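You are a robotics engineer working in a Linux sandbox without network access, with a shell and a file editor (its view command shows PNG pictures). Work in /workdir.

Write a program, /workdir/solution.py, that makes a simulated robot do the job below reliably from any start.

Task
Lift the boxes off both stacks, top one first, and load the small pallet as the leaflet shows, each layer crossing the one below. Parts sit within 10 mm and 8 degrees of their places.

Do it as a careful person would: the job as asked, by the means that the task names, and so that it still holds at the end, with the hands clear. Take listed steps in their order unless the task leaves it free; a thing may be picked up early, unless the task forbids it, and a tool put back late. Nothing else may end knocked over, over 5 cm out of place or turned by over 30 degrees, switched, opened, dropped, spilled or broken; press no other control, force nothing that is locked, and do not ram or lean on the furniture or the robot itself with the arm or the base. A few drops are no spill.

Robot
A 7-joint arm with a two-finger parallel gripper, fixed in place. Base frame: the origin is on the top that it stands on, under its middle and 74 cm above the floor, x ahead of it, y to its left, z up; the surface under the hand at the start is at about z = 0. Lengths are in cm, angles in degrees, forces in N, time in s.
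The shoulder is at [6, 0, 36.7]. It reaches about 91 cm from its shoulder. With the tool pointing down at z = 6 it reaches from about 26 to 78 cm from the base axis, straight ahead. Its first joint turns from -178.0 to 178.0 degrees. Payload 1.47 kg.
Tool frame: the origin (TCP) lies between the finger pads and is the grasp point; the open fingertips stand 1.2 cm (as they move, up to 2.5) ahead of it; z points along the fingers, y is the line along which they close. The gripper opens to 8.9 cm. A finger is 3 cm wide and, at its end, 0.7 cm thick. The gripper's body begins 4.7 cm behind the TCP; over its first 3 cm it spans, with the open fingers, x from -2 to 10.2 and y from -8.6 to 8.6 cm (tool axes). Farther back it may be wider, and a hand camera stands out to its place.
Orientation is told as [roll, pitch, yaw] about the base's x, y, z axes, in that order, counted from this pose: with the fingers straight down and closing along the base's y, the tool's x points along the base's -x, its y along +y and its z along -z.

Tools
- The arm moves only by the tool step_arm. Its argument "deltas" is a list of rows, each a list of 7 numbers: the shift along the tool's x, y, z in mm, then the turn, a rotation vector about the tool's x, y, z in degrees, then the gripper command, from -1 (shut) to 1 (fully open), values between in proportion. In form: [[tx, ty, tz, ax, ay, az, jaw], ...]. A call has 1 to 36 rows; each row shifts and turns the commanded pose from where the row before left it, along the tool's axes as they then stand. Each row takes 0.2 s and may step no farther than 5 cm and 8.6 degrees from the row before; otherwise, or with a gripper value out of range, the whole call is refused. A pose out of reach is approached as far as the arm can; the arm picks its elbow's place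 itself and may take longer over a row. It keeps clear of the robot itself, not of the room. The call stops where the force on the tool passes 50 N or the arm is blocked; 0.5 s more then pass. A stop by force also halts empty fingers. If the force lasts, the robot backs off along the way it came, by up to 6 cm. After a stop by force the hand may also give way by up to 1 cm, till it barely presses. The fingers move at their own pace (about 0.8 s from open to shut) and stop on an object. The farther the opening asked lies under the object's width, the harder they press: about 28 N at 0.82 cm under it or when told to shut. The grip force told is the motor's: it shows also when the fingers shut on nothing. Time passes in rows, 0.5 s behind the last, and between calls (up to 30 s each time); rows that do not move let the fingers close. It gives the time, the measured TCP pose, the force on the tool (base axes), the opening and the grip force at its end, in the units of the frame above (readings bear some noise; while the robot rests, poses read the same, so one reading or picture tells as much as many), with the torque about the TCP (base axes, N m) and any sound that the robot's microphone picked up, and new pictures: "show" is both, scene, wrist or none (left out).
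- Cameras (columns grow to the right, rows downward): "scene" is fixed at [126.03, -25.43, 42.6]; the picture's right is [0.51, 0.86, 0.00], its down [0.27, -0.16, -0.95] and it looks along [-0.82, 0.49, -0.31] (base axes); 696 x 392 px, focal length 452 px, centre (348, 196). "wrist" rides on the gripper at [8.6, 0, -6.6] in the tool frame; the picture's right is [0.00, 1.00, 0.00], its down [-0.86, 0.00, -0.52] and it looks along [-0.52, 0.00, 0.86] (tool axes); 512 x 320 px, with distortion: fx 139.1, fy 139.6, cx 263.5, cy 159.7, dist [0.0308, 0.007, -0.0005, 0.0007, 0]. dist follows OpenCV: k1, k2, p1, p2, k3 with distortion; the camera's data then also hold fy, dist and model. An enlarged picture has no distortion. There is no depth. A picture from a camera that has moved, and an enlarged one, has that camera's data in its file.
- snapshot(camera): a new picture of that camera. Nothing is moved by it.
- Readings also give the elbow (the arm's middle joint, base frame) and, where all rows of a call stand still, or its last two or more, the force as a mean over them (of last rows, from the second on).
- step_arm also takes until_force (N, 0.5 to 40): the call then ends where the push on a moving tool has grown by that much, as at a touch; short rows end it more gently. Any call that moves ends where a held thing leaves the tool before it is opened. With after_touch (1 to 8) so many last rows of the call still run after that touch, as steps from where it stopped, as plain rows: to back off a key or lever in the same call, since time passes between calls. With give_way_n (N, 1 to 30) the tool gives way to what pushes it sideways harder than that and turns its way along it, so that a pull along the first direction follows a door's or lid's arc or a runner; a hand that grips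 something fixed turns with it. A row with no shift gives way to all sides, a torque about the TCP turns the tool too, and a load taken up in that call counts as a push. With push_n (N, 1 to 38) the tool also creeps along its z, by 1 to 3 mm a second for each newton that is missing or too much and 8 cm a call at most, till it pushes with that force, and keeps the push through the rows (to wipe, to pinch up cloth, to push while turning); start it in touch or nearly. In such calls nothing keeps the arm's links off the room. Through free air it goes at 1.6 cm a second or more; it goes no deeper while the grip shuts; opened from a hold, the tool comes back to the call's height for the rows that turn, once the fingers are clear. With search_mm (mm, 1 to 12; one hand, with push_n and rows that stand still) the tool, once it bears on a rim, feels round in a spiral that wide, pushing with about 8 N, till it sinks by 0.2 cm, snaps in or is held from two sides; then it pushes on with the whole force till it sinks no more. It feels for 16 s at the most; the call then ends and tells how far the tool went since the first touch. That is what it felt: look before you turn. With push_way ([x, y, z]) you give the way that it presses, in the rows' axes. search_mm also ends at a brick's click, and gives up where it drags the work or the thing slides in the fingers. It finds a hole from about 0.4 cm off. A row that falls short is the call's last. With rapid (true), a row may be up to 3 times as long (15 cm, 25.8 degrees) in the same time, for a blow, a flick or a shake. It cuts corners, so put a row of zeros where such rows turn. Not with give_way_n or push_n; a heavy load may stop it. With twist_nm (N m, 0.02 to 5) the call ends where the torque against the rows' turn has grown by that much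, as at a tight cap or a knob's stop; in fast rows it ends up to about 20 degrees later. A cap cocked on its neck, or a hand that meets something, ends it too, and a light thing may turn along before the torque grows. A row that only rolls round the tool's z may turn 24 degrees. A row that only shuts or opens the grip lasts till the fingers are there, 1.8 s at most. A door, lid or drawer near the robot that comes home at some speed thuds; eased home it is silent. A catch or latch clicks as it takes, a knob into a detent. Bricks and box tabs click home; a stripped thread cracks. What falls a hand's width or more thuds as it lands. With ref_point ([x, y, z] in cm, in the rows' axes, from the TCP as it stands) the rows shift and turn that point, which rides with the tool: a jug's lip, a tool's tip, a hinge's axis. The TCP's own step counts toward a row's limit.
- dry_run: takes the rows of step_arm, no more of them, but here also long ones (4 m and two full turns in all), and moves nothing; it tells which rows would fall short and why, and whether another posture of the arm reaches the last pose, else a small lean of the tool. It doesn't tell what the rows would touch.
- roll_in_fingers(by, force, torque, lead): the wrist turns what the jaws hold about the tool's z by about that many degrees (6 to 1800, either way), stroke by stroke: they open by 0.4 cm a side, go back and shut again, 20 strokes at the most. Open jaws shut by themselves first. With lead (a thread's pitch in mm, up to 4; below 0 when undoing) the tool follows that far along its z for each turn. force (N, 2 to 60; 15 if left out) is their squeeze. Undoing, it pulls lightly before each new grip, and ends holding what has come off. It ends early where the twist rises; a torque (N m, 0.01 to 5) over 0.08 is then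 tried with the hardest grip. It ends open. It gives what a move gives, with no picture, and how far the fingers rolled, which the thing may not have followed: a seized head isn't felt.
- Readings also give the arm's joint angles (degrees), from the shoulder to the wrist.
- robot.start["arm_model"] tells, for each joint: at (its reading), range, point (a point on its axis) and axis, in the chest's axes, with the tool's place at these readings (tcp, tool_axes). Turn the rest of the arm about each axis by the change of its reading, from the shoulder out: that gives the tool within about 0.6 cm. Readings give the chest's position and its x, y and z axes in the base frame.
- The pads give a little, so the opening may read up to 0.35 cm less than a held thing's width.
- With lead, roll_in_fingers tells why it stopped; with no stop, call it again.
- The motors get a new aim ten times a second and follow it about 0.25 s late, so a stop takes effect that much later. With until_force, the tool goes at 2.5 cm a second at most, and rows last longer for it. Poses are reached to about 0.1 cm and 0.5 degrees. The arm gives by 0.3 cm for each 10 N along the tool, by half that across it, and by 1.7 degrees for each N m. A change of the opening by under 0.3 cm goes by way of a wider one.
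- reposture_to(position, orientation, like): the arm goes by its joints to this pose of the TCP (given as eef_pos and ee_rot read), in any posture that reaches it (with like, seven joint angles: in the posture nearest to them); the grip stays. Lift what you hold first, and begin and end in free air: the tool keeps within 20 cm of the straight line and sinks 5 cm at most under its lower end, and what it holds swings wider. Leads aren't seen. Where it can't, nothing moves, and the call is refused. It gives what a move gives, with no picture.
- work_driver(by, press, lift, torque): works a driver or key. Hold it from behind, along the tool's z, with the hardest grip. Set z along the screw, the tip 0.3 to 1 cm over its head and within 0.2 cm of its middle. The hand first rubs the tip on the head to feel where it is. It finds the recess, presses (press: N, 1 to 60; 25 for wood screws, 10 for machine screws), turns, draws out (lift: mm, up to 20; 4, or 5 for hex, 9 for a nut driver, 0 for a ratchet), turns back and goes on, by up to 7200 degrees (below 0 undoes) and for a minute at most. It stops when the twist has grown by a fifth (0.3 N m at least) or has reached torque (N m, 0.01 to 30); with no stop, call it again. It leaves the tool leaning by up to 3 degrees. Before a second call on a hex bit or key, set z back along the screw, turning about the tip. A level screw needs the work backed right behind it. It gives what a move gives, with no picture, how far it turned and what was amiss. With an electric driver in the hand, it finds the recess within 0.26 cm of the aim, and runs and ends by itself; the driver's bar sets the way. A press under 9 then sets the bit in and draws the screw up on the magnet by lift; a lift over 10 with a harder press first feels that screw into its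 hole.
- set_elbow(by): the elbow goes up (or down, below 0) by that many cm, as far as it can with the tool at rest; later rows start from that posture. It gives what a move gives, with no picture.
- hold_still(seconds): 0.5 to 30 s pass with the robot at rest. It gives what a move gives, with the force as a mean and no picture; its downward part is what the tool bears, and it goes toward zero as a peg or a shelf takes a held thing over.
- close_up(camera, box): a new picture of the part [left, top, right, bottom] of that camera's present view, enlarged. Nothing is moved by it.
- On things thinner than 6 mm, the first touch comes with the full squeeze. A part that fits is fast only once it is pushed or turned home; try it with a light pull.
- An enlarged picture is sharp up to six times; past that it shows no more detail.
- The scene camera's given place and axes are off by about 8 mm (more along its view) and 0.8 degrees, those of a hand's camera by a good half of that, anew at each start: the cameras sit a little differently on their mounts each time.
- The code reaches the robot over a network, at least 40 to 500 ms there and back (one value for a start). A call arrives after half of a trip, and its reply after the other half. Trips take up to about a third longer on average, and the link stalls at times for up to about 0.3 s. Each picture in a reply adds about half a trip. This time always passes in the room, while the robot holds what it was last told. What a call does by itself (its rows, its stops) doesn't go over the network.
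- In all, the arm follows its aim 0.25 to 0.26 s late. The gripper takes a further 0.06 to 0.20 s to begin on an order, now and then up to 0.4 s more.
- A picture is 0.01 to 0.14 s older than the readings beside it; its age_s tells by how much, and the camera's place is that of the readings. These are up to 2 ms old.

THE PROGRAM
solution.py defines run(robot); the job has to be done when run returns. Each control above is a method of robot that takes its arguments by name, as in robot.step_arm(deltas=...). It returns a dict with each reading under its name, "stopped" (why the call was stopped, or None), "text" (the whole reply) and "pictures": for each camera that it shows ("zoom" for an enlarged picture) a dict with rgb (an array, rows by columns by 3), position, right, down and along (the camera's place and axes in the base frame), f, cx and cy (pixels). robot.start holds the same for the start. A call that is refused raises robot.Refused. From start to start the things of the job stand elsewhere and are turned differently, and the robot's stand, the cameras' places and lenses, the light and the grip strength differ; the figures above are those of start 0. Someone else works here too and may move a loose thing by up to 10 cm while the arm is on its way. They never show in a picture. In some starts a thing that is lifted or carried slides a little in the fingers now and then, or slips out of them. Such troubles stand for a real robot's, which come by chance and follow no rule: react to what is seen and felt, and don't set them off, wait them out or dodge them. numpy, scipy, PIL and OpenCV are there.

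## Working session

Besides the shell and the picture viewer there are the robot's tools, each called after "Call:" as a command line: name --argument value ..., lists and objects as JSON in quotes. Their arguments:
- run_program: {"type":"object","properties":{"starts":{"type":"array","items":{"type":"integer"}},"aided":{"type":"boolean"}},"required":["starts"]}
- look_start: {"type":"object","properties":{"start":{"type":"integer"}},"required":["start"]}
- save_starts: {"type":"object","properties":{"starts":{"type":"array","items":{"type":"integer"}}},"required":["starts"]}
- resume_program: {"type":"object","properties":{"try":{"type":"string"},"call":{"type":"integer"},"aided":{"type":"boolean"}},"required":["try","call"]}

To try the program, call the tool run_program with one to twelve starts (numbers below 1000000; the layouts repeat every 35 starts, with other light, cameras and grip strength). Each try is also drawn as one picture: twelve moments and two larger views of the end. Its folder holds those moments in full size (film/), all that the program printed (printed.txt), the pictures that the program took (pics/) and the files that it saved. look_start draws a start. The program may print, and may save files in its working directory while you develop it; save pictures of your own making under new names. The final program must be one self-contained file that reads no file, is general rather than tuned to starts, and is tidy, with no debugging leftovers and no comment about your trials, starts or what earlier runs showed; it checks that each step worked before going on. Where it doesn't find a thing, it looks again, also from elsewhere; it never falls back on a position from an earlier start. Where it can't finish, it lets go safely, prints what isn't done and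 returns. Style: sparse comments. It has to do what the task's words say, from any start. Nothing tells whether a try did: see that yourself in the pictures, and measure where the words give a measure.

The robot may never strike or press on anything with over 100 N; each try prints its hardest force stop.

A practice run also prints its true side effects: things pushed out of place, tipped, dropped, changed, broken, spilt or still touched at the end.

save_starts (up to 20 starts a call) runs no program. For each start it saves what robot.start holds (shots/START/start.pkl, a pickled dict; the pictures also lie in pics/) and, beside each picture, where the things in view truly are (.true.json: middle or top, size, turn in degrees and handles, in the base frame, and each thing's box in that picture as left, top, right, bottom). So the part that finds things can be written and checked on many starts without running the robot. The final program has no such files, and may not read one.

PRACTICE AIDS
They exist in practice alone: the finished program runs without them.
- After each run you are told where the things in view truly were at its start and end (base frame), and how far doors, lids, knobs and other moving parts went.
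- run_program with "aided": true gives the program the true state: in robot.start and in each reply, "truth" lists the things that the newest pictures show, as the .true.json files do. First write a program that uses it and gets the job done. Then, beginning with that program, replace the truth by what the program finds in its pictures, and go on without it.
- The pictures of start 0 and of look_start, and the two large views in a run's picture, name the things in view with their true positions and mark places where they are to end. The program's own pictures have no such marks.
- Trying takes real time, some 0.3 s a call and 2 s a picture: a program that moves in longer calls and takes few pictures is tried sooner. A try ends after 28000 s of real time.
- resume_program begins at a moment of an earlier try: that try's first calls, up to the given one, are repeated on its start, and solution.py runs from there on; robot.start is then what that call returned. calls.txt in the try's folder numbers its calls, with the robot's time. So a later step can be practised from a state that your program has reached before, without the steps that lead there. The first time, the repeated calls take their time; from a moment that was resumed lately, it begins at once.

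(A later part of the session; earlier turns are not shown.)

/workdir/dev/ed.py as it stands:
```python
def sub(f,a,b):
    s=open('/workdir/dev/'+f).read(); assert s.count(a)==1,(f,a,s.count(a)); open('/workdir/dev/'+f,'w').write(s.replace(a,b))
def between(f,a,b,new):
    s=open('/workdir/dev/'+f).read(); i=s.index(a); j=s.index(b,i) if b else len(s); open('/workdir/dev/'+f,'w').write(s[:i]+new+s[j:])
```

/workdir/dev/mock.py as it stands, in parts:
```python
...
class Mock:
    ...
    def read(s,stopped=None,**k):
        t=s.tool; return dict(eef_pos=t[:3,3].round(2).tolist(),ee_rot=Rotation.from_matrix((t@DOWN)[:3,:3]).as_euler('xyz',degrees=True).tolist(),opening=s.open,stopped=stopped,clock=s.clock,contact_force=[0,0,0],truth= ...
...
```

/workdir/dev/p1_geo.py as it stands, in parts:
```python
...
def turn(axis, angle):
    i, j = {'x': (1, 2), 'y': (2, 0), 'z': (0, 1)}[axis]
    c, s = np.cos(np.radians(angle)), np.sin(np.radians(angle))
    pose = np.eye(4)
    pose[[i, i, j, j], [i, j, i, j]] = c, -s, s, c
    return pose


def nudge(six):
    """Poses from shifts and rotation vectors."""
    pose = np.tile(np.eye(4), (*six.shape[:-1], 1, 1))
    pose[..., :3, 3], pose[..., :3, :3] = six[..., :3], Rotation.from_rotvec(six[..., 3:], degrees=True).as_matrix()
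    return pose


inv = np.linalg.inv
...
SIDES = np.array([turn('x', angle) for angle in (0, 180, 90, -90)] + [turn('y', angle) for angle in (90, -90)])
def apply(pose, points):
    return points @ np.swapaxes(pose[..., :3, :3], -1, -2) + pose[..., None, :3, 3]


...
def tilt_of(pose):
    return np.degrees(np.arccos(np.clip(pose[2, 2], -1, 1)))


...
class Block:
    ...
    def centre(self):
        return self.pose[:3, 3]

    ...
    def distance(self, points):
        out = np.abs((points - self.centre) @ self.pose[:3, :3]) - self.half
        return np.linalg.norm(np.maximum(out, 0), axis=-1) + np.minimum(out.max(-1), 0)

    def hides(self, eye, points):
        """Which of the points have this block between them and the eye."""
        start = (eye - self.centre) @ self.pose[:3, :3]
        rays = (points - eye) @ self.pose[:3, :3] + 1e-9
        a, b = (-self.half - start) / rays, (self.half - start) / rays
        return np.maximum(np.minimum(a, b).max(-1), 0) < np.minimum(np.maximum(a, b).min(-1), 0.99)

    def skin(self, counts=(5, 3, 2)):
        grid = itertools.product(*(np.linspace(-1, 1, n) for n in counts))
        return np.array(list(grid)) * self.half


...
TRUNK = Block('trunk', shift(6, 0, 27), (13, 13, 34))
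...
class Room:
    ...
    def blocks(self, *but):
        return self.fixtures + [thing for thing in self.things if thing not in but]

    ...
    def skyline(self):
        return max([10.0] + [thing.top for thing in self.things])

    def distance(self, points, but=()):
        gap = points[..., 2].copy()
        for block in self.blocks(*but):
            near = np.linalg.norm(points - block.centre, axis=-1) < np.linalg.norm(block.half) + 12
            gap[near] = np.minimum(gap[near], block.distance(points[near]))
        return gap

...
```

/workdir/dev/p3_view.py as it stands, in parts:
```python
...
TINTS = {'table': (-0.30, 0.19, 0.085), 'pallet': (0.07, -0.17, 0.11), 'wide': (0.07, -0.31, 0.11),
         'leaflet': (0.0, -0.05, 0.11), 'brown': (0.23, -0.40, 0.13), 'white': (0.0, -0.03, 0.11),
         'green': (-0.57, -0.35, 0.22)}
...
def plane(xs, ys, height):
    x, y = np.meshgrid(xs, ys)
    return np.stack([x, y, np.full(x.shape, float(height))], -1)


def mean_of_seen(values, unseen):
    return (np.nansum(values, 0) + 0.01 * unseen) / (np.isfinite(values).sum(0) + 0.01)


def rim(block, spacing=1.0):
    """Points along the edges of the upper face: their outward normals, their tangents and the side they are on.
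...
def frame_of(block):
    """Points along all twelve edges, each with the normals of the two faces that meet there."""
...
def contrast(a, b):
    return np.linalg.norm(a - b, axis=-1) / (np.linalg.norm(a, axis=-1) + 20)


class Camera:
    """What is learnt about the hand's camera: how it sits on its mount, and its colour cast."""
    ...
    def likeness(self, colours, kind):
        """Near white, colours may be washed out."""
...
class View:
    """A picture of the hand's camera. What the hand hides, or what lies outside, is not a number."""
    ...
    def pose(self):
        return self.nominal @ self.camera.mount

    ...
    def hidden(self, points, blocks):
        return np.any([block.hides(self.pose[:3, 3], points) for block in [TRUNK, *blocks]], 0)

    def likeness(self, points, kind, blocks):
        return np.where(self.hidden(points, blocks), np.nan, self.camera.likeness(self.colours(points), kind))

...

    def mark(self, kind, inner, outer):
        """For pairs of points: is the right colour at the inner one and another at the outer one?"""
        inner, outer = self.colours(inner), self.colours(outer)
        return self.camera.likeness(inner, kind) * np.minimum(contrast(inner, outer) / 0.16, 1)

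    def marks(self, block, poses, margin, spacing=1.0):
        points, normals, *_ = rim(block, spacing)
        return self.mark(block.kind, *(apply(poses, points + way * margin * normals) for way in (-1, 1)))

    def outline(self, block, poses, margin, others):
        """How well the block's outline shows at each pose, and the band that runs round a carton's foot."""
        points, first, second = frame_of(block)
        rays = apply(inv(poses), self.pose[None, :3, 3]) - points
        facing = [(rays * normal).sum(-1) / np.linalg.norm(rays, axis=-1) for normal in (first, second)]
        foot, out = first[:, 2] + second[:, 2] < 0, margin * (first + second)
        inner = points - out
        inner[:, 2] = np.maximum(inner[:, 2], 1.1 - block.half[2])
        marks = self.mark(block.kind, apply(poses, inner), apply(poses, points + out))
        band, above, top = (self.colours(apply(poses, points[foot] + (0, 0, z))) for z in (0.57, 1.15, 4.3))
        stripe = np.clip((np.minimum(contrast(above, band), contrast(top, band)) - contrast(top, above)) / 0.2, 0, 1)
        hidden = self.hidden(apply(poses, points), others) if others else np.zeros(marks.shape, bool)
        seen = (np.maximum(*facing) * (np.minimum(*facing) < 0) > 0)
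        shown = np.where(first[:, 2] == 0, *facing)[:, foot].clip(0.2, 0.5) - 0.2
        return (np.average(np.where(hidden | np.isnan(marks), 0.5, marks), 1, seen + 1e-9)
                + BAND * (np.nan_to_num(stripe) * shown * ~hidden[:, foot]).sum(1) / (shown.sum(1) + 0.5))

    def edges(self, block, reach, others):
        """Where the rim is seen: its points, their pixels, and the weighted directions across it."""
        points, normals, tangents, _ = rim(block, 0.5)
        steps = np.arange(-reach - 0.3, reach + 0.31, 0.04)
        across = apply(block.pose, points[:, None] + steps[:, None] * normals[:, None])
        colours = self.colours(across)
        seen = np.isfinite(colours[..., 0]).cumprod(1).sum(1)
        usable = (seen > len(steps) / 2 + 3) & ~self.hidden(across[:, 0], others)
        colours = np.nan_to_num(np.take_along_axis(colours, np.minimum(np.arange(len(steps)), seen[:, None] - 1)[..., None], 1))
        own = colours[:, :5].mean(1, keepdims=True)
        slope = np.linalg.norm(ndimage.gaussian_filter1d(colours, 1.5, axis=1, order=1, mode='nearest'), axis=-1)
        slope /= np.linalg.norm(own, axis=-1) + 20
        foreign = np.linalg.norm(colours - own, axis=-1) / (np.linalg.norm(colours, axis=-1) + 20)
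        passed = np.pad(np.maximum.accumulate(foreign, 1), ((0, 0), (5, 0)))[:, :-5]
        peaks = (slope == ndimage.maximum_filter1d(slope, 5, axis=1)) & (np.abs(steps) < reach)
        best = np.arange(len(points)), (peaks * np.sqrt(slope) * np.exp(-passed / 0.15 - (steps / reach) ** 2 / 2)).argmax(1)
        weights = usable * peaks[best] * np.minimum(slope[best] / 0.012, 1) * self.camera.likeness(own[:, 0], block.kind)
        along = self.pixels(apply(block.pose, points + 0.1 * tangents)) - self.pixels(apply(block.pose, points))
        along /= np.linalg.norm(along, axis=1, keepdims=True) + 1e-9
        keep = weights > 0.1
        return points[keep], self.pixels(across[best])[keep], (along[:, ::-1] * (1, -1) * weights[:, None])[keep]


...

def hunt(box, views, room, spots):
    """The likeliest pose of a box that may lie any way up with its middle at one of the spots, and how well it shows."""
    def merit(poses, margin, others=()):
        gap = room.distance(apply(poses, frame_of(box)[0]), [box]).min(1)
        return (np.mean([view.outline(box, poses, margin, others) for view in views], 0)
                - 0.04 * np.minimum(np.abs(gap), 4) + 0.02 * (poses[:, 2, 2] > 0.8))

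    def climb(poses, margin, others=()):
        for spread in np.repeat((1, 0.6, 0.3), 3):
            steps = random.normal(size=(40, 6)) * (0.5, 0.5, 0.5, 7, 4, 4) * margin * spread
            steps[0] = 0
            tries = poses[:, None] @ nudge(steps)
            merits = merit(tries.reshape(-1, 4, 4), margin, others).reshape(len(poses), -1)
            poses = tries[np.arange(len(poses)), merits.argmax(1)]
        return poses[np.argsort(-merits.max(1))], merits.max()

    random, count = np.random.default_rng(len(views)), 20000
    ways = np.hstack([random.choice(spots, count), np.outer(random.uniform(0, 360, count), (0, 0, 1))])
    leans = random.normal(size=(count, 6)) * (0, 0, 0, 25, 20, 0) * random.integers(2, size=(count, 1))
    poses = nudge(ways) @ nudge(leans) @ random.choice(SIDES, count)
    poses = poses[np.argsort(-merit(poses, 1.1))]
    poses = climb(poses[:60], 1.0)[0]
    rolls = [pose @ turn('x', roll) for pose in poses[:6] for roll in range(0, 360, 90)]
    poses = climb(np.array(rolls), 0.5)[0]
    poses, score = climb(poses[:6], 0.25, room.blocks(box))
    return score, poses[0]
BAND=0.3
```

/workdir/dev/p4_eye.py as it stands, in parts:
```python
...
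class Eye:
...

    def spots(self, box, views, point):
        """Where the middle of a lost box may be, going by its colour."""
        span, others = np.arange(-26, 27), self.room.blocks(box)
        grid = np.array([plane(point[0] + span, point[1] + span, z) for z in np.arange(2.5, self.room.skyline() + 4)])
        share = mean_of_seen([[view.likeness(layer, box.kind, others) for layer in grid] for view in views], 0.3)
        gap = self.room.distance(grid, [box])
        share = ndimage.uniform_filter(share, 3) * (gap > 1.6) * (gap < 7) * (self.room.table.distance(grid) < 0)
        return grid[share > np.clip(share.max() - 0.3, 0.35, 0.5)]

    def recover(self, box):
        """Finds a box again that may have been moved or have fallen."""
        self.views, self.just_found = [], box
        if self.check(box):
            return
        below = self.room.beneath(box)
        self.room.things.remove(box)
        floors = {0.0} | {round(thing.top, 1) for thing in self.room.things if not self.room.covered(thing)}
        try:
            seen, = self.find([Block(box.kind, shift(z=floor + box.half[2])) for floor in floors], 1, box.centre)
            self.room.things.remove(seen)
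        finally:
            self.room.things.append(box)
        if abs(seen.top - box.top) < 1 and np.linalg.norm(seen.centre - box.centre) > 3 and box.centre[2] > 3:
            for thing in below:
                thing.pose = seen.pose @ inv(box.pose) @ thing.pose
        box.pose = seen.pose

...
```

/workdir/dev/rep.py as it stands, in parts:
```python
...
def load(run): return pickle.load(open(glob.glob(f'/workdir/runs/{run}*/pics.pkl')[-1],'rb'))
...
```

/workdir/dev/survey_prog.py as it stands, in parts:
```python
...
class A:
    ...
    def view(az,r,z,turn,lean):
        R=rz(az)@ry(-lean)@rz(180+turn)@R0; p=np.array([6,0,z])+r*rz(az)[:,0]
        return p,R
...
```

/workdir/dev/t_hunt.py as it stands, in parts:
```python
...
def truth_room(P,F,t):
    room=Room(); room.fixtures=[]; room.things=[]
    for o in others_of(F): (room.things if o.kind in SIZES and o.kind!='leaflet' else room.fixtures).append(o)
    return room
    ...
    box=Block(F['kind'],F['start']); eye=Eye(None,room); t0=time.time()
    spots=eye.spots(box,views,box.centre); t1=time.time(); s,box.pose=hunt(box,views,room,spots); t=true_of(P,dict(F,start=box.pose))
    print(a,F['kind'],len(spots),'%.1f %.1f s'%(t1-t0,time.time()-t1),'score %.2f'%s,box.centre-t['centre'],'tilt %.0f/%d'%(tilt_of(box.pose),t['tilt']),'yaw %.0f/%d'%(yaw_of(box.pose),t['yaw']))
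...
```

View /workdir/tmp/s.png

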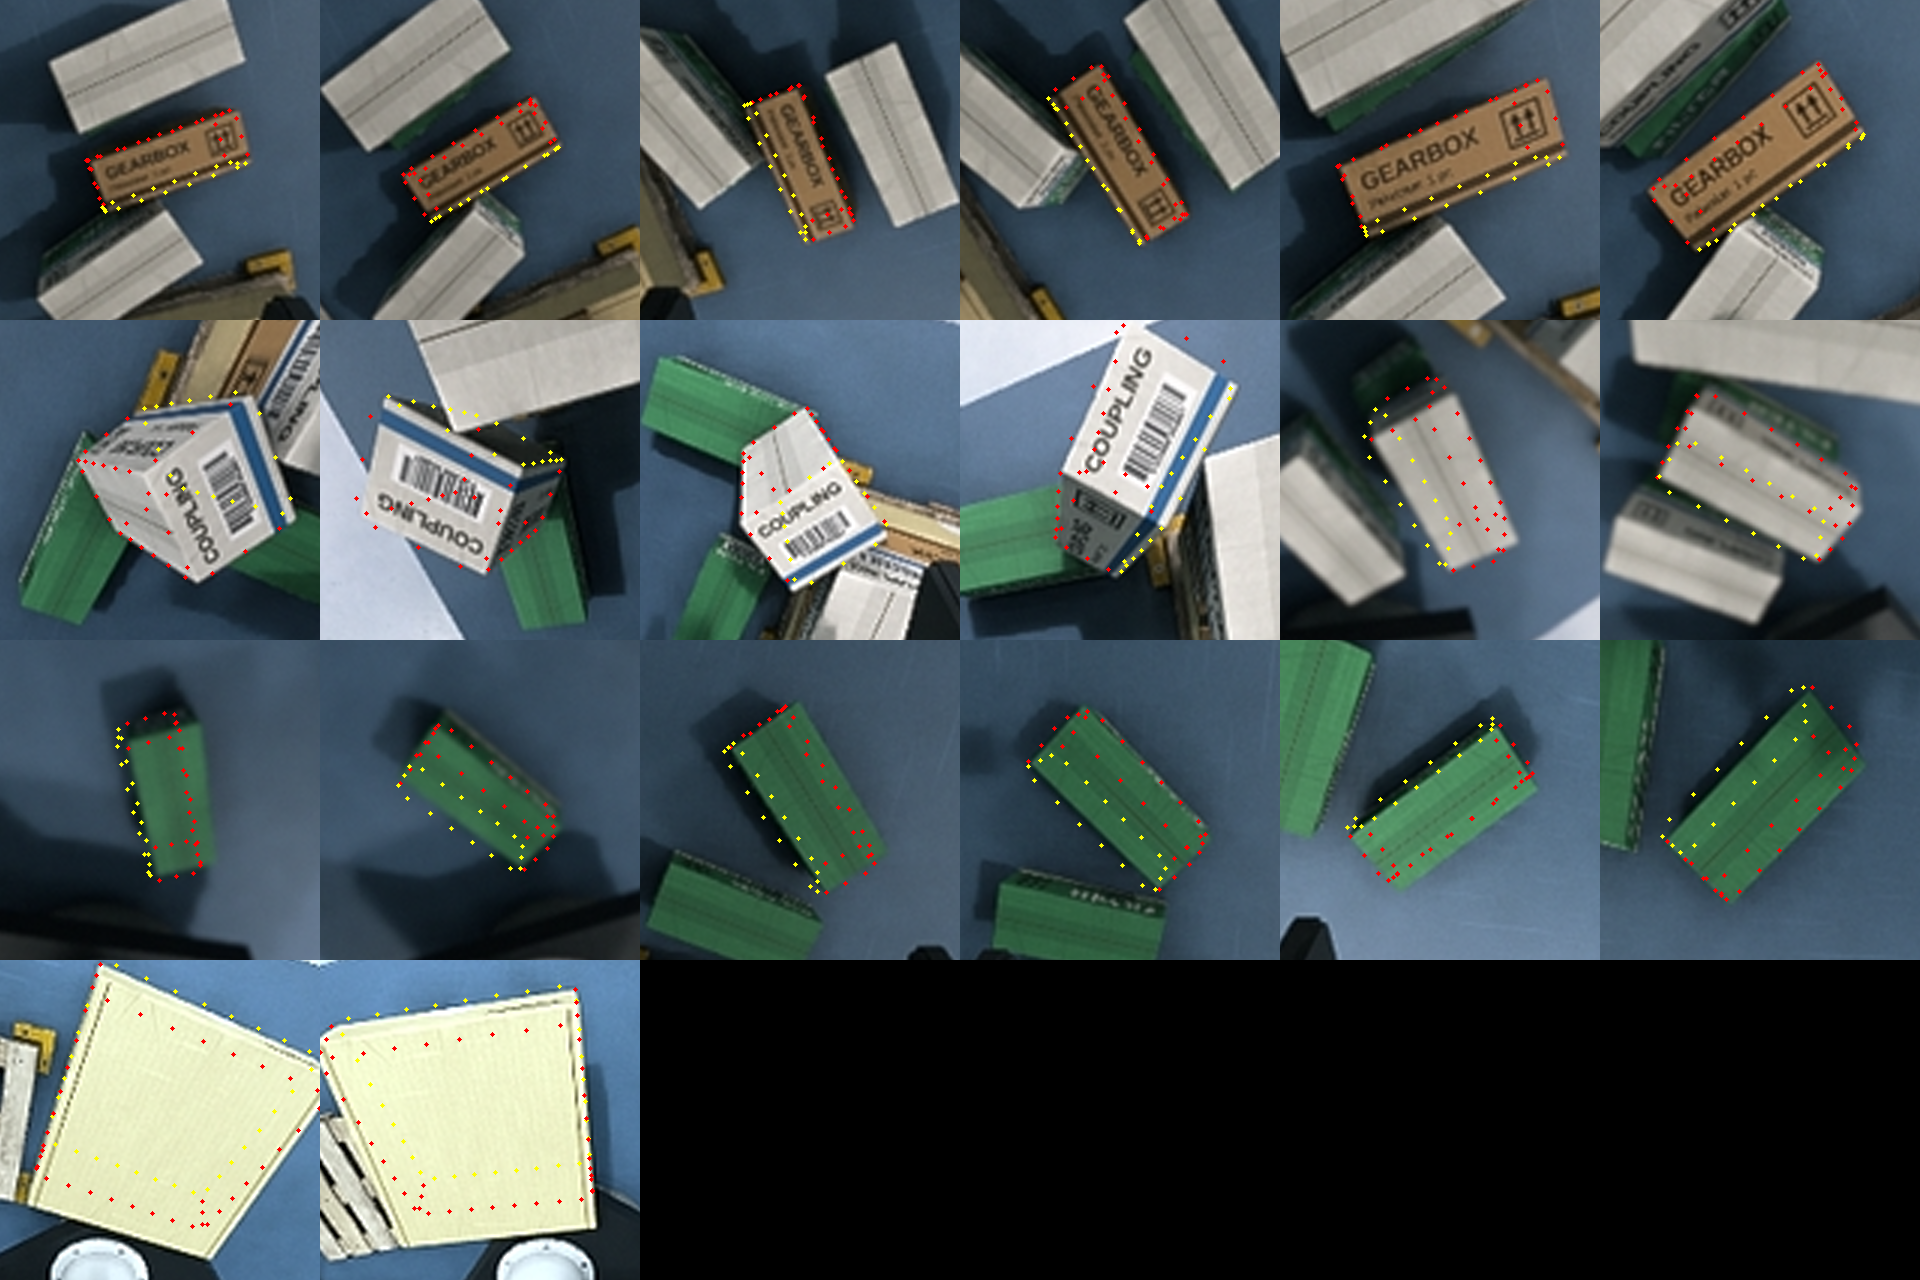

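```bash
cd /workdir/dev; python3 - <<'E'
from ed import *
between('p3_view.py','    def mark(self','    def edges(','''    def marks(self, block, poses, margin, spacing=1.0):
        """For each pose and each point of the rim: is the right colour inside and another outside?"""
        points, normals, *_ = rim(block, spacing)
        inner, outer = (self.colours(apply(poses, points + way * margin * normals)) for way in (-1, 1))
        return self.camera.likeness(inner, block.kind) * np.minimum(contrast(inner, outer) / 0.16, 1)

    def outline(self, block, poses, margin, others):
        """How well the block's outline shows at each of the poses."""
        points, first, second = frame_of(block)
        rays = apply(inv(poses), self.pose[None, :3, 3]) - points
        deep, inner, outer = (self.colours(apply(poses, points + out * (first + second))) for out in (-1.2, -margin, margin))
        marks = (self.camera.likeness(np.array([deep, inner]), block.kind).mean(0) * np.minimum(contrast(inner, outer) / 0.25, 1))
        marks[np.isnan(marks) | self.hidden(apply(poses, points), others)] = 0.5
        return np.average(marks, 1, ((rays * first).sum(-1) * (rays * second).sum(-1) < 0) + 1e-9)

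    def printing(self, box, others):
        """What speaks for a carton lying this way up: plain lids, and sides with letters and a band at the foot."""
        merit = 0
        for side in SIDES:
            face = Block(box.kind, box.pose @ inv(side), np.abs(side[:3, :3]) @ box.half * 2)
            points = apply(face.pose, plane(*(np.arange(0.2 - half, half, 0.2) for half in face.half[:2]), face.half[2]))
            ray = self.pose[:3, 3] - points.mean((0, 1))
            colours = np.where(self.hidden(points, others)[..., None], np.nan, self.colours(points))
            weight = np.clip(ray @ face.pose[:3, 2] / np.linalg.norm(ray) - 0.25, 0, 0.4) * np.isfinite(colours).mean()
            if weight < 0.05:
                continue
            foreign = contrast(np.nanmedian(colours, (0, 1)), colours)
            grain = np.nanmean(contrast(colours[5:-5, 5:-7], colours[5:-5, 7:-5]))
            heights = (points - box.centre) @ box.pose[:3, 2]
            foot, head = (np.nanmean(np.append(foreign[np.abs(heights - z) < 0.25], 0)) for z in (-1.75, 1.75))
            print('     ',side[2,:3].round(),'w %.2f grain %.3f foot %.2f head %.2f'%(weight,grain,foot,head)) if DBG else 0
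            merit += weight * (np.tanh(grain / 0.03 - 1.5) * (1 - 2 * abs(side[2, 2])) + np.tanh((foot - head) / 0.15))
        return merit

''')
sub('p3_view.py','''        return np.any([block.hides(self.pose[:3, 3], points) for block in [TRUNK, *blocks]], 0)''','''        return np.any([block.hides(self.pose[:3, 3], points) for block in [TRUNK, *blocks]], 0)''')
between('p3_view.py','def hunt(',None,'''def hunt(box, views, room, spots):
    """How well a box shows that may lie any way up with its middle at one of the spots, and its likeliest pose."""
    def merit(poses, margin, others=()):
        gap = room.distance(apply(poses, frame_of(box)[0]), [box]).min(1)
        slant = np.sqrt(np.abs(1 - np.square(poses[:, 2, :3]).max(1)))
        return (np.mean([view.outline(box, poses, margin, others) for view in views], 0)
                - 0.04 * np.minimum(np.abs(gap), 4) - 0.3 * np.minimum(slant, 0.15))

    def climb(poses, margin, others=()):
        for spread in np.repeat((1, 0.6, 0.3), 3):
            steps = random.normal(size=(40, 6)) * (0.5, 0.5, 0.5, 8, 4, 4) * margin * spread
            steps[0] = 0
            tries = poses[:, None] @ nudge(steps)
            merits = merit(tries.reshape(-1, 4, 4), margin, others).reshape(len(poses), -1)
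            poses = tries[np.arange(len(poses)), merits.argmax(1)]
        return sorted(zip(merits.max(1), poses), key=lambda fit: -fit[0])

    random, count, others = np.random.default_rng(len(views)), 20000, room.blocks(box)
    ways = np.hstack([random.choice(spots, count), np.outer(random.uniform(0, 360, count), (0, 0, 1))])
    leans = random.normal(size=(count, 6)) * (0, 0, 0, 25, 20, 0) * random.integers(2, size=(count, 1))
    poses = nudge(ways) @ nudge(leans) @ random.choice(SIDES, count)
    fits = climb(poses[np.argsort(-merit(poses, 1.1))[:60]], 1.0)
    fits = climb(np.array([pose @ turn('x', roll) for _, pose in fits[:6] for roll in range(0, 90, 15)]), 0.5)
    fits = climb(np.array([pose @ turn('x', roll) for _, pose in fits[:3] for roll in (0, 90)]), 0.3, others)
    fits = [(score, Block(box.kind, pose @ side)) for score, pose in fits for side in SIDES[:2]]
    if DBG:
        for s,b in fits[:8]: print('  %.2f tilt %.0f'%(s,tilt_of(b.pose)),b.centre,'print %.2f'%np.mean([view.printing(b, others) for view in views]))
    return max(fits, key=lambda fit: fit[0] + 0.02 * fit[1].pose[2, 2]
               + 0.2 * np.mean([view.printing(fit[1], others) for view in views]))
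DBG=0
''')
sub('t_hunt.py',"s,box.pose=hunt(box,views,room,spots);","s,box=hunt(box,views,room,spots);")
E
cd ..; OMP_NUM_THREADS=1 python3 dev/t_hunt.py 150:32,33,34,35 150:54,55 142:57,58,59,60 151:49,50 151:85,86 140:59,60,61,62 147:6,7
```

```text
150:32,33,34,35 brown 1869 0.4 11.3 s score 0.88 [-0.17 -0.19 -0.1 ] tilt 97/90 yaw 139/139
150:54,55 brown 1389 0.2 6.7 s score 0.93 [ 0.03 -0.03  0.01] tilt 89/90 yaw -41/139
142:57,58,59,60 white 6363 0.5 11.1 s score 0.72 [ 0.03 -0.33  0.04] tilt 80/80 yaw 174/-6
151:49,50 white 4739 0.3 7.0 s score 0.95 [-0.3  -0.08  0.14] tilt 1/0 yaw -160/20
151:85,86 green 599 0.3 5.9 s score 0.75 [-0.24  0.12  0.04] tilt 1/0 yaw 25/25
140:59,60,61,62 green 939 0.5 10.6 s score 0.87 [0.1  0.24 0.11] tilt 1/0 yaw 47/-133
147:6,7 wide 4942 0.1 7.9 s score 0.82 [ 0.01 -0.04 -0.09] tilt 3/0 yaw -141/39
```

```bash
cd /workdir; cat > dev/t_hunt2.py <<'E'
exec(open('/workdir/dev/t_hunt.py').read().split("if __name__=='__main__':\n  ims")[0])
C=[c for c in pickle.load(open('/workdir/tmp/C.pkl','rb')) if len(c[3])==2 and c[1]['kind']!='wide' and c[2]['tilt']<2 and np.linalg.norm(c[1]['end'][:3,3]-c[2]['centre'])<0.5]
C=C[int(sys.argv[1])::int(sys.argv[2])]
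for name,F,t,pics in C:
    cam=Camera(); cam.mount,cam.cast=F['mount'],F['cast']; views=[View(p,cam,tool,op) for p,tool,op in pics]
    room=truth_room(None,F,None); eye=Eye(None,room); box=Block(F['kind'],F['start'])
    s,b=hunt(box,views,room,eye.spots(box,views,box.centre))
    room.things.append(Block(F['kind'],F['end'])); sp=eye.spots(box,views,box.centre)
    s2,b2=hunt(box,views,room,sp) if len(sp) else (0,box)
    print(name[4:],F['who'][8:],F['kind'],F['pics'],'%.2f err %.2f tilt %.0f | phantom %.2f'%(s,np.linalg.norm(b.centre-t['centre']),tilt_of(b.pose),s2),b2.centre.round(),flush=True)
E
export OMP_NUM_THREADS=1; time (python3 dev/t_hunt2.py 0 13 > tmp/a.txt & python3 dev/t_hunt2.py 6 13 > tmp/b.txt; wait); cat tmp/a.txt tmp/b.txt
```

```text
start141 check brown [8, 9] 0.67 err 19.25 tilt 61 | phantom 0.95 [ 53. -41.  12.]
start141 inspect green [74, 75] 0.84 err 0.43 tilt 2 | phantom 0.68 [51. -2.  8.]
start145 inspect white [56, 57] 0.96 err 0.55 tilt 4 | phantom 0.86 [40.  9. 17.]
start140 inspect brown [46, 47] 0.86 err 0.13 tilt 3 | phantom 0.87 [45.  9. 11.]
start140 check brown [64, 65] 0.88 err 0.16 tilt 4 | phantom 0.87 [24. 13. 12.]
start140 inspect brown [81, 82] 0.89 err 0.12 tilt 2 | phantom 0.72 [58. 16. 15.]
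start140 inspect brown [96, 97] 0.96 err 0.25 tilt 0 | phantom 0.83 [45.  9. 12.]
start140 inspect brown [111, 112] 0.87 err 0.09 tilt 1 | phantom 0.86 [59. 15. 12.]
start142 inspect white [56, 57] 0.72 err 37.08 tilt 93 | phantom 0.71 [ 28. -40.   9.]
start142 inspect green [85, 86] 0.89 err 0.23 tilt 2 | phantom 0.88 [55. -9. 21.]
start142 check green [118, 119] 0.83 err 0.03 tilt 0 | phantom 0.83 [ 32. -18.   2.]
start142 inspect green [150, 151] 0.91 err 0.20 tilt 1 | phantom 0.89 [55. -9. 20.]
start143 inspect white [56, 57] 0.89 err 1.47 tilt 1 | phantom 0.94 [ 39. -31.  17.]
start144 inspect brown [38, 39] 0.85 err 0.54 tilt 1 | phantom 0.62 [47.  8. 15.]
start151 check brown [10, 11] 0.61 err 6.71 tilt 81 | phantom 0.85 [ 70. -54.  12.]
start162 inspect white [56, 57] 0.99 err 0.60 tilt 1 | phantom 0.88 [49.  5. 17.]
start168 inspect brown [46, 47] 0.94 err 0.10 tilt 1 | phantom 0.78 [ 60. -19.  12.]
start169 check brown [18, 19] 0.84 err 0.10 tilt 0 | phantom 0.92 [20. 23. 12.]
start169 inspect green [86, 87] 0.86 err 0.20 tilt 1 | phantom 0.68 [67. 39.  8.]
start140 inspect white [56, 57] 0.89 err 0.30 tilt 0 | phantom 0.91 [46. 15. 17.]
start142 inspect brown [38, 39] 0.94 err 0.07 tilt 0 | phantom 0.72 [ 42. -15.  15.]
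start146 inspect white [60, 61] 0.97 err 0.27 tilt 0 | phantom 0.78 [59. 13. 18.]
start149 check brown [20, 21] 0.83 err 0.23 tilt 0 | phantom 0.96 [ 31. -28.  12.]
start150 check brown [8, 9] 0.65 err 6.40 tilt 89 | phantom 0.95 [51. 19. 12.]
start151 inspect brown [42, 43] 0.87 err 0.14 tilt 2 | phantom 0.89 [ 45. -31.  12.]
start151 inspect green [87, 88] 0.82 err 0.20 tilt 0 | phantom 0.85 [ 32. -26.  20.]
start152 inspect white [56, 57] 0.96 err 0.77 tilt 1 | phantom 0.93 [42. -8. 16.]
start153 inspect brown [38, 39] 0.91 err 0.29 tilt 0 | phantom 0.83 [40. 10. 12.]
start141 inspect brown [38, 39] 0.89 err 0.31 tilt 4 | phantom 0.82 [ 29. -22.  11.]
start145 check brown [20, 21] 0.77 err 0.20 tilt 1 | phantom 0.92 [ 23. -23.  12.]
start140 check brown [8, 9] 0.76 err 6.66 tilt 89 | phantom 0.69 [87. 10.  3.]
start140 inspect brown [56, 57] 0.89 err 0.16 tilt 2 | phantom 0.70 [58. 14. 13.]
start140 inspect brown [71, 72] 0.94 err 0.31 tilt 1 | phantom 0.69 [58. 16. 15.]
start140 inspect brown [86, 87] 0.87 err 0.14 tilt 0 | phantom 0.85 [59. 15. 12.]
start140 check brown [104, 105] 0.88 err 0.17 tilt 0 | phantom 0.87 [23. 13. 12.]
start142 check brown [10, 11] 0.94 err 18.58 tilt 1 | phantom 0.92 [29.  0. 12.]
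start142 check green [68, 69] 0.83 err 0.08 tilt 0 | phantom 0.83 [ 32. -18.   2.]
start142 inspect green [100, 101] 0.91 err 0.21 tilt 2 | phantom 0.79 [ 70. -16.   3.]
start142 check green [133, 134] 0.82 err 0.07 tilt 2 | phantom 0.81 [ 32. -18.   2.]
start143 check brown [20, 21] 0.84 err 0.28 tilt 0 | phantom 0.97 [  1. -32.  13.]
start144 check brown [8, 9] 0.66 err 5.88 tilt 92 | phantom 0.94 [55. 24. 12.]
start144 inspect green [78, 79] 0.91 err 14.91 tilt 1 | phantom 0.91 [45. 10. 20.]
start162 check brown [8, 9] 0.72 err 15.66 tilt 87 | phantom 0.92 [86. 16. 12.]
start162 inspect green [74, 75] 0.87 err 0.14 tilt 0 | phantom 0.72 [65. 41.  8.]
start168 inspect white [64, 65] 0.96 err 0.36 tilt 0 | phantom 0.63 [70. 11. 11.]
start169 inspect white [56, 57] 0.96 err 0.57 tilt 3 | phantom 0.91 [46. 15. 17.]
start140 inspect brown [38, 39] 0.90 err 0.24 tilt 10 | phantom 0.79 [46.  9. 13.]
start142 check brown [8, 9] 0.71 err 23.65 tilt 86 | phantom 0.71 [ 31. -23.   7.]
start146 check brown [18, 19] 0.68 err 5.00 tilt 91 | phantom 0.90 [28. 14. 12.]
start147 check brown [8, 9] 0.72 err 6.28 tilt 89 | phantom 0.98 [56. 35. 12.]
start149 inspect white [56, 57] 0.94 err 0.72 tilt 9 | phantom 0.95 [40.  9. 17.]
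start150 inspect brown [56, 57] 0.94 err 0.18 tilt 1 | phantom 0.80 [40. -4. 12.]
start151 inspect white [70, 71] 0.98 err 0.41 tilt 1 | phantom 0.94 [ 45. -26.  17.]
start152 check brown [10, 11] 0.75 err 6.58 tilt 89 | phantom 0.98 [64. 31. 12.]
start152 inspect green [74, 75] 0.88 err 0.18 tilt 2 | phantom 0.86 [36. -8. 21.]
start153 inspect white [60, 61] 0.91 err 1.71 tilt 2 | phantom 0.92 [45. 10. 17.]
real	6m38.584s
user	12m23.389s
sys	0m27.910s
```

```bash
cd /workdir/dev; python3 - <<'E'
from ed import *
# ---- views
between('p3_view.py','    def outline(self','    def printing(','''    def novelty(self, points, kind, room):
        """Colour counts for less where a known thing of much the same colour lies behind it."""
        beyond = 5 * points - 4 * self.pose[:3, 3]
        alike = [block for block in room if np.linalg.norm(np.subtract(TINTS.get(block.kind, 9), TINTS[kind])) < 0.2]
        return 1 - 0.45 * self.hidden(beyond, alike)

    def outline(self, block, poses, margin, others):
        """How well the block's outline shows at each of the poses."""
        points, first, second = frame_of(block)
        rays = apply(inv(poses), self.pose[None, :3, 3]) - points
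        deep, inner, outer = (apply(poses, points + out * (first + second)) for out in (-1.2, -margin, margin))
        marks = self.camera.likeness(np.array([self.colours(deep), self.colours(inner)]), block.kind).mean(0)
        marks *= np.minimum(contrast(self.colours(inner), self.colours(outer)) / 0.25, 1) * self.novelty(inner, block.kind, others)
        marks[np.isnan(marks) | (margin < 0.4 and self.hidden(outer, others))] = 0.5
        return np.average(marks, 1, ((rays * first).sum(-1) * (rays * second).sum(-1) < 0) + 1e-9)

''')
sub('p3_view.py','''            print('     ',side[2,:3].round(),'w %.2f grain %.3f foot %.2f head %.2f'%(weight,grain,foot,head)) if DBG else 0
''','')
between('p3_view.py','def hunt(',None,'''def hunt(box, views, room, point, span):
    """Looks about the point for a box that may lie any way up. Gives how well it shows, and its likeliest pose."""
    def merit(poses, margin):
        gap = room.distance(apply(poses, frame_of(box)[0]), [box]).min(1)
        sunk = np.maximum(0, 2 - room.distance(apply(poses, box.skin((3, 1, 1)) * (0.6, 0, 0)), [box]).min(1))
        slant = np.sqrt(np.abs(1 - np.square(poses[:, 2, :3]).max(1)))
        return (np.mean([view.outline(box, poses, margin, others) for view in views], 0)
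                - 0.04 * np.minimum(np.abs(gap), 3) - 0.1 * sunk - 0.3 * np.minimum(slant, 0.15))

    def climb(poses, margin):
        for spread in np.repeat((1, 0.6, 0.3), 3):
            steps = random.normal(size=(40, 6)) * (0.5, 0.5, 0.5, 8, 4, 4) * margin * spread
            steps[0] = 0
            tries = np.array(poses)[:, None] @ nudge(steps)
            merits = merit(tries.reshape(-1, 4, 4), margin).reshape(len(poses), -1)
            poses = tries[np.arange(len(poses)), merits.argmax(1)]
        return sorted(zip(merits.max(1), poses), key=lambda fit: -fit[0])

    random, others, steps = np.random.default_rng(len(views)), room.blocks(box), np.arange(-span, span + 1)
    grid = np.array([plane(point[0] + steps, point[1] + steps, z) for z in np.arange(2.5, room.skyline() + 8)])
    share = mean_of_seen([[view.likeness(layer, box.kind, others) * view.novelty(layer, box.kind, others) for layer in grid]
                          for view in views], 0.3)
    share = ndimage.uniform_filter(share, 3) * (room.distance(grid, [box]) > 1.6) * (room.table.distance(grid) < 0)
    if share.max() < 0.35:
        return 0, box
    count, chance = 500 * span + 5000, share.ravel() ** 8
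    spots = random.choice(grid.reshape(-1, 3), count, p=chance / chance.sum())
    leans = random.normal(size=(count, 6)) * (0.3, 0.3, 0.3, 25, 20, 0) * random.integers(2, size=(count, 1))
    poses = nudge(np.hstack([spots, np.outer(random.uniform(0, 360, count), (0, 0, 1))])) @ nudge(leans) @ random.choice(SIDES, count)
    fits = climb(poses[np.argsort(-merit(poses, 1.1))[:60]], 1.0)
    fits = climb([pose @ turn('x', roll) for _, pose in fits[:6] for roll in range(0, 90, 15)], 0.5)
    fits = climb([pose @ turn('x', roll) for _, pose in fits[:3] for roll in (0, 90)], 0.3)
    return max(((score, Block(box.kind, pose @ side)) for score, pose in fits for side in SIDES[:2]),
               key=lambda fit: fit[0] + 0.02 * fit[1].pose[2, 2] + 0.2 * np.mean([view.printing(fit[1], others) for view in views]))
''')
between('p4_eye.py','    def spots(self','    def recover(','')
sub('t_hunt.py',"spots=eye.spots(box,views,box.centre); t1=time.time(); s,box=hunt(box,views,room,spots);","spots=[]; t1=time.time(); s,box=hunt(box,views,room,box.centre,26);")
sub('t_hunt2.py',"hunt(box,views,room,eye.spots(box,views,box.centre))","hunt(box,views,room,box.centre,26)")
sub('t_hunt2.py',"; sp=eye.spots(box,views,box.centre)","")
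sub('t_hunt2.py',"hunt(box,views,room,sp) if len(sp) else (0,box)","hunt(box,views,room,box.centre,26)")
sub('t_hunt2.py',"c[2]['tilt']<2 and","c[2]['tilt']<2 and c[1]['pics'][0]>25 and c[0] not in ('020_start140','020_start142') and")
E
cd ..; export OMP_NUM_THREADS=1; time (python3 dev/t_hunt.py 150:32,33,34,35 150:54,55 142:57,58,59,60 151:49,50 151:85,86 140:59,60,61,62 147:6,7 > tmp/a.txt & python3 dev/t_hunt2.py 3 14 > tmp/b.txt; wait); cat tmp/a.txt tmp/b.txt
```

```text
150:32,33,34,35 brown 0 0.0 14.2 s score 0.88 [-0.17 -0.23 -0.2 ] tilt 97/90 yaw 139/139
150:54,55 brown 0 0.0 8.3 s score 0.93 [-0.09  0.13  0.01] tilt 91/90 yaw 139/139
142:57,58,59,60 white 0 0.0 15.2 s score 0.68 [ 0.09 -0.09 -0.59] tilt 80/80 yaw -6/-6
151:49,50 white 0 0.0 9.4 s score 0.95 [-0.29 -0.02  0.25] tilt 179/0 yaw -160/20
151:85,86 green 0 0.0 7.4 s score 0.75 [-0.21  0.14  0.05] tilt 1/0 yaw -155/25
140:59,60,61,62 green 0 0.0 13.1 s score 0.87 [0.09 0.23 0.02] tilt 0/0 yaw 47/-133
147:6,7 wide 0 0.0 8.1 s score 0.82 [-0.04 -0.02  0.19] tilt 0/0 yaw -50/39
start141 inspect brown [38, 39] 0.78 err 0.26 tilt 2 | phantom 0.50 [ 60. -48.   6.]
start145 inspect white [56, 57] 0.81 err 0.20 tilt 0 | phantom 0.49 [69. -6.  4.]
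start143 inspect white [56, 57] 0.79 err 0.49 tilt 1 | phantom 0.59 [ 39. -51.   7.]
start144 inspect green [78, 79] 0.82 err 0.21 tilt 1 | phantom 0.50 [ 14. -28.   6.]
start162 inspect white [56, 57] 0.80 err 0.83 tilt 17 | phantom 0.54 [ 21. -13.   6.]
start168 inspect green [82, 83] 0.85 err 0.44 tilt 2 | phantom 0.64 [79. 13.  9.]
start169 inspect green [86, 87] 0.86 err 0.15 tilt 1 | phantom 0.56 [77. 31.  9.]
start140 inspect green [81, 82] 0.84 err 0.23 tilt 1 | phantom 0.50 [ 32. -20.   6.]
start146 inspect white [60, 61] 0.81 err 0.37 tilt 1 | phantom 0.51 [57. 29. 17.]
start149 inspect green [74, 75] 0.83 err 0.19 tilt 1 | phantom 0.63 [42. 32. 13.]
start151 inspect white [51, 52] 0.83 err 0.29 tilt 0 | phantom 0.54 [ 29. -12.  12.]
start152 inspect brown [38, 39] 0.71 err 0.26 tilt 0 | phantom 0.50 [11. 16. 16.]
start153 inspect brown [38, 39] 0.75 err 0.16 tilt 1 | phantom 0.59 [28. 39. 19.]
real	3m55.707s
user	5m1.469s
sys	0m11.425s
```

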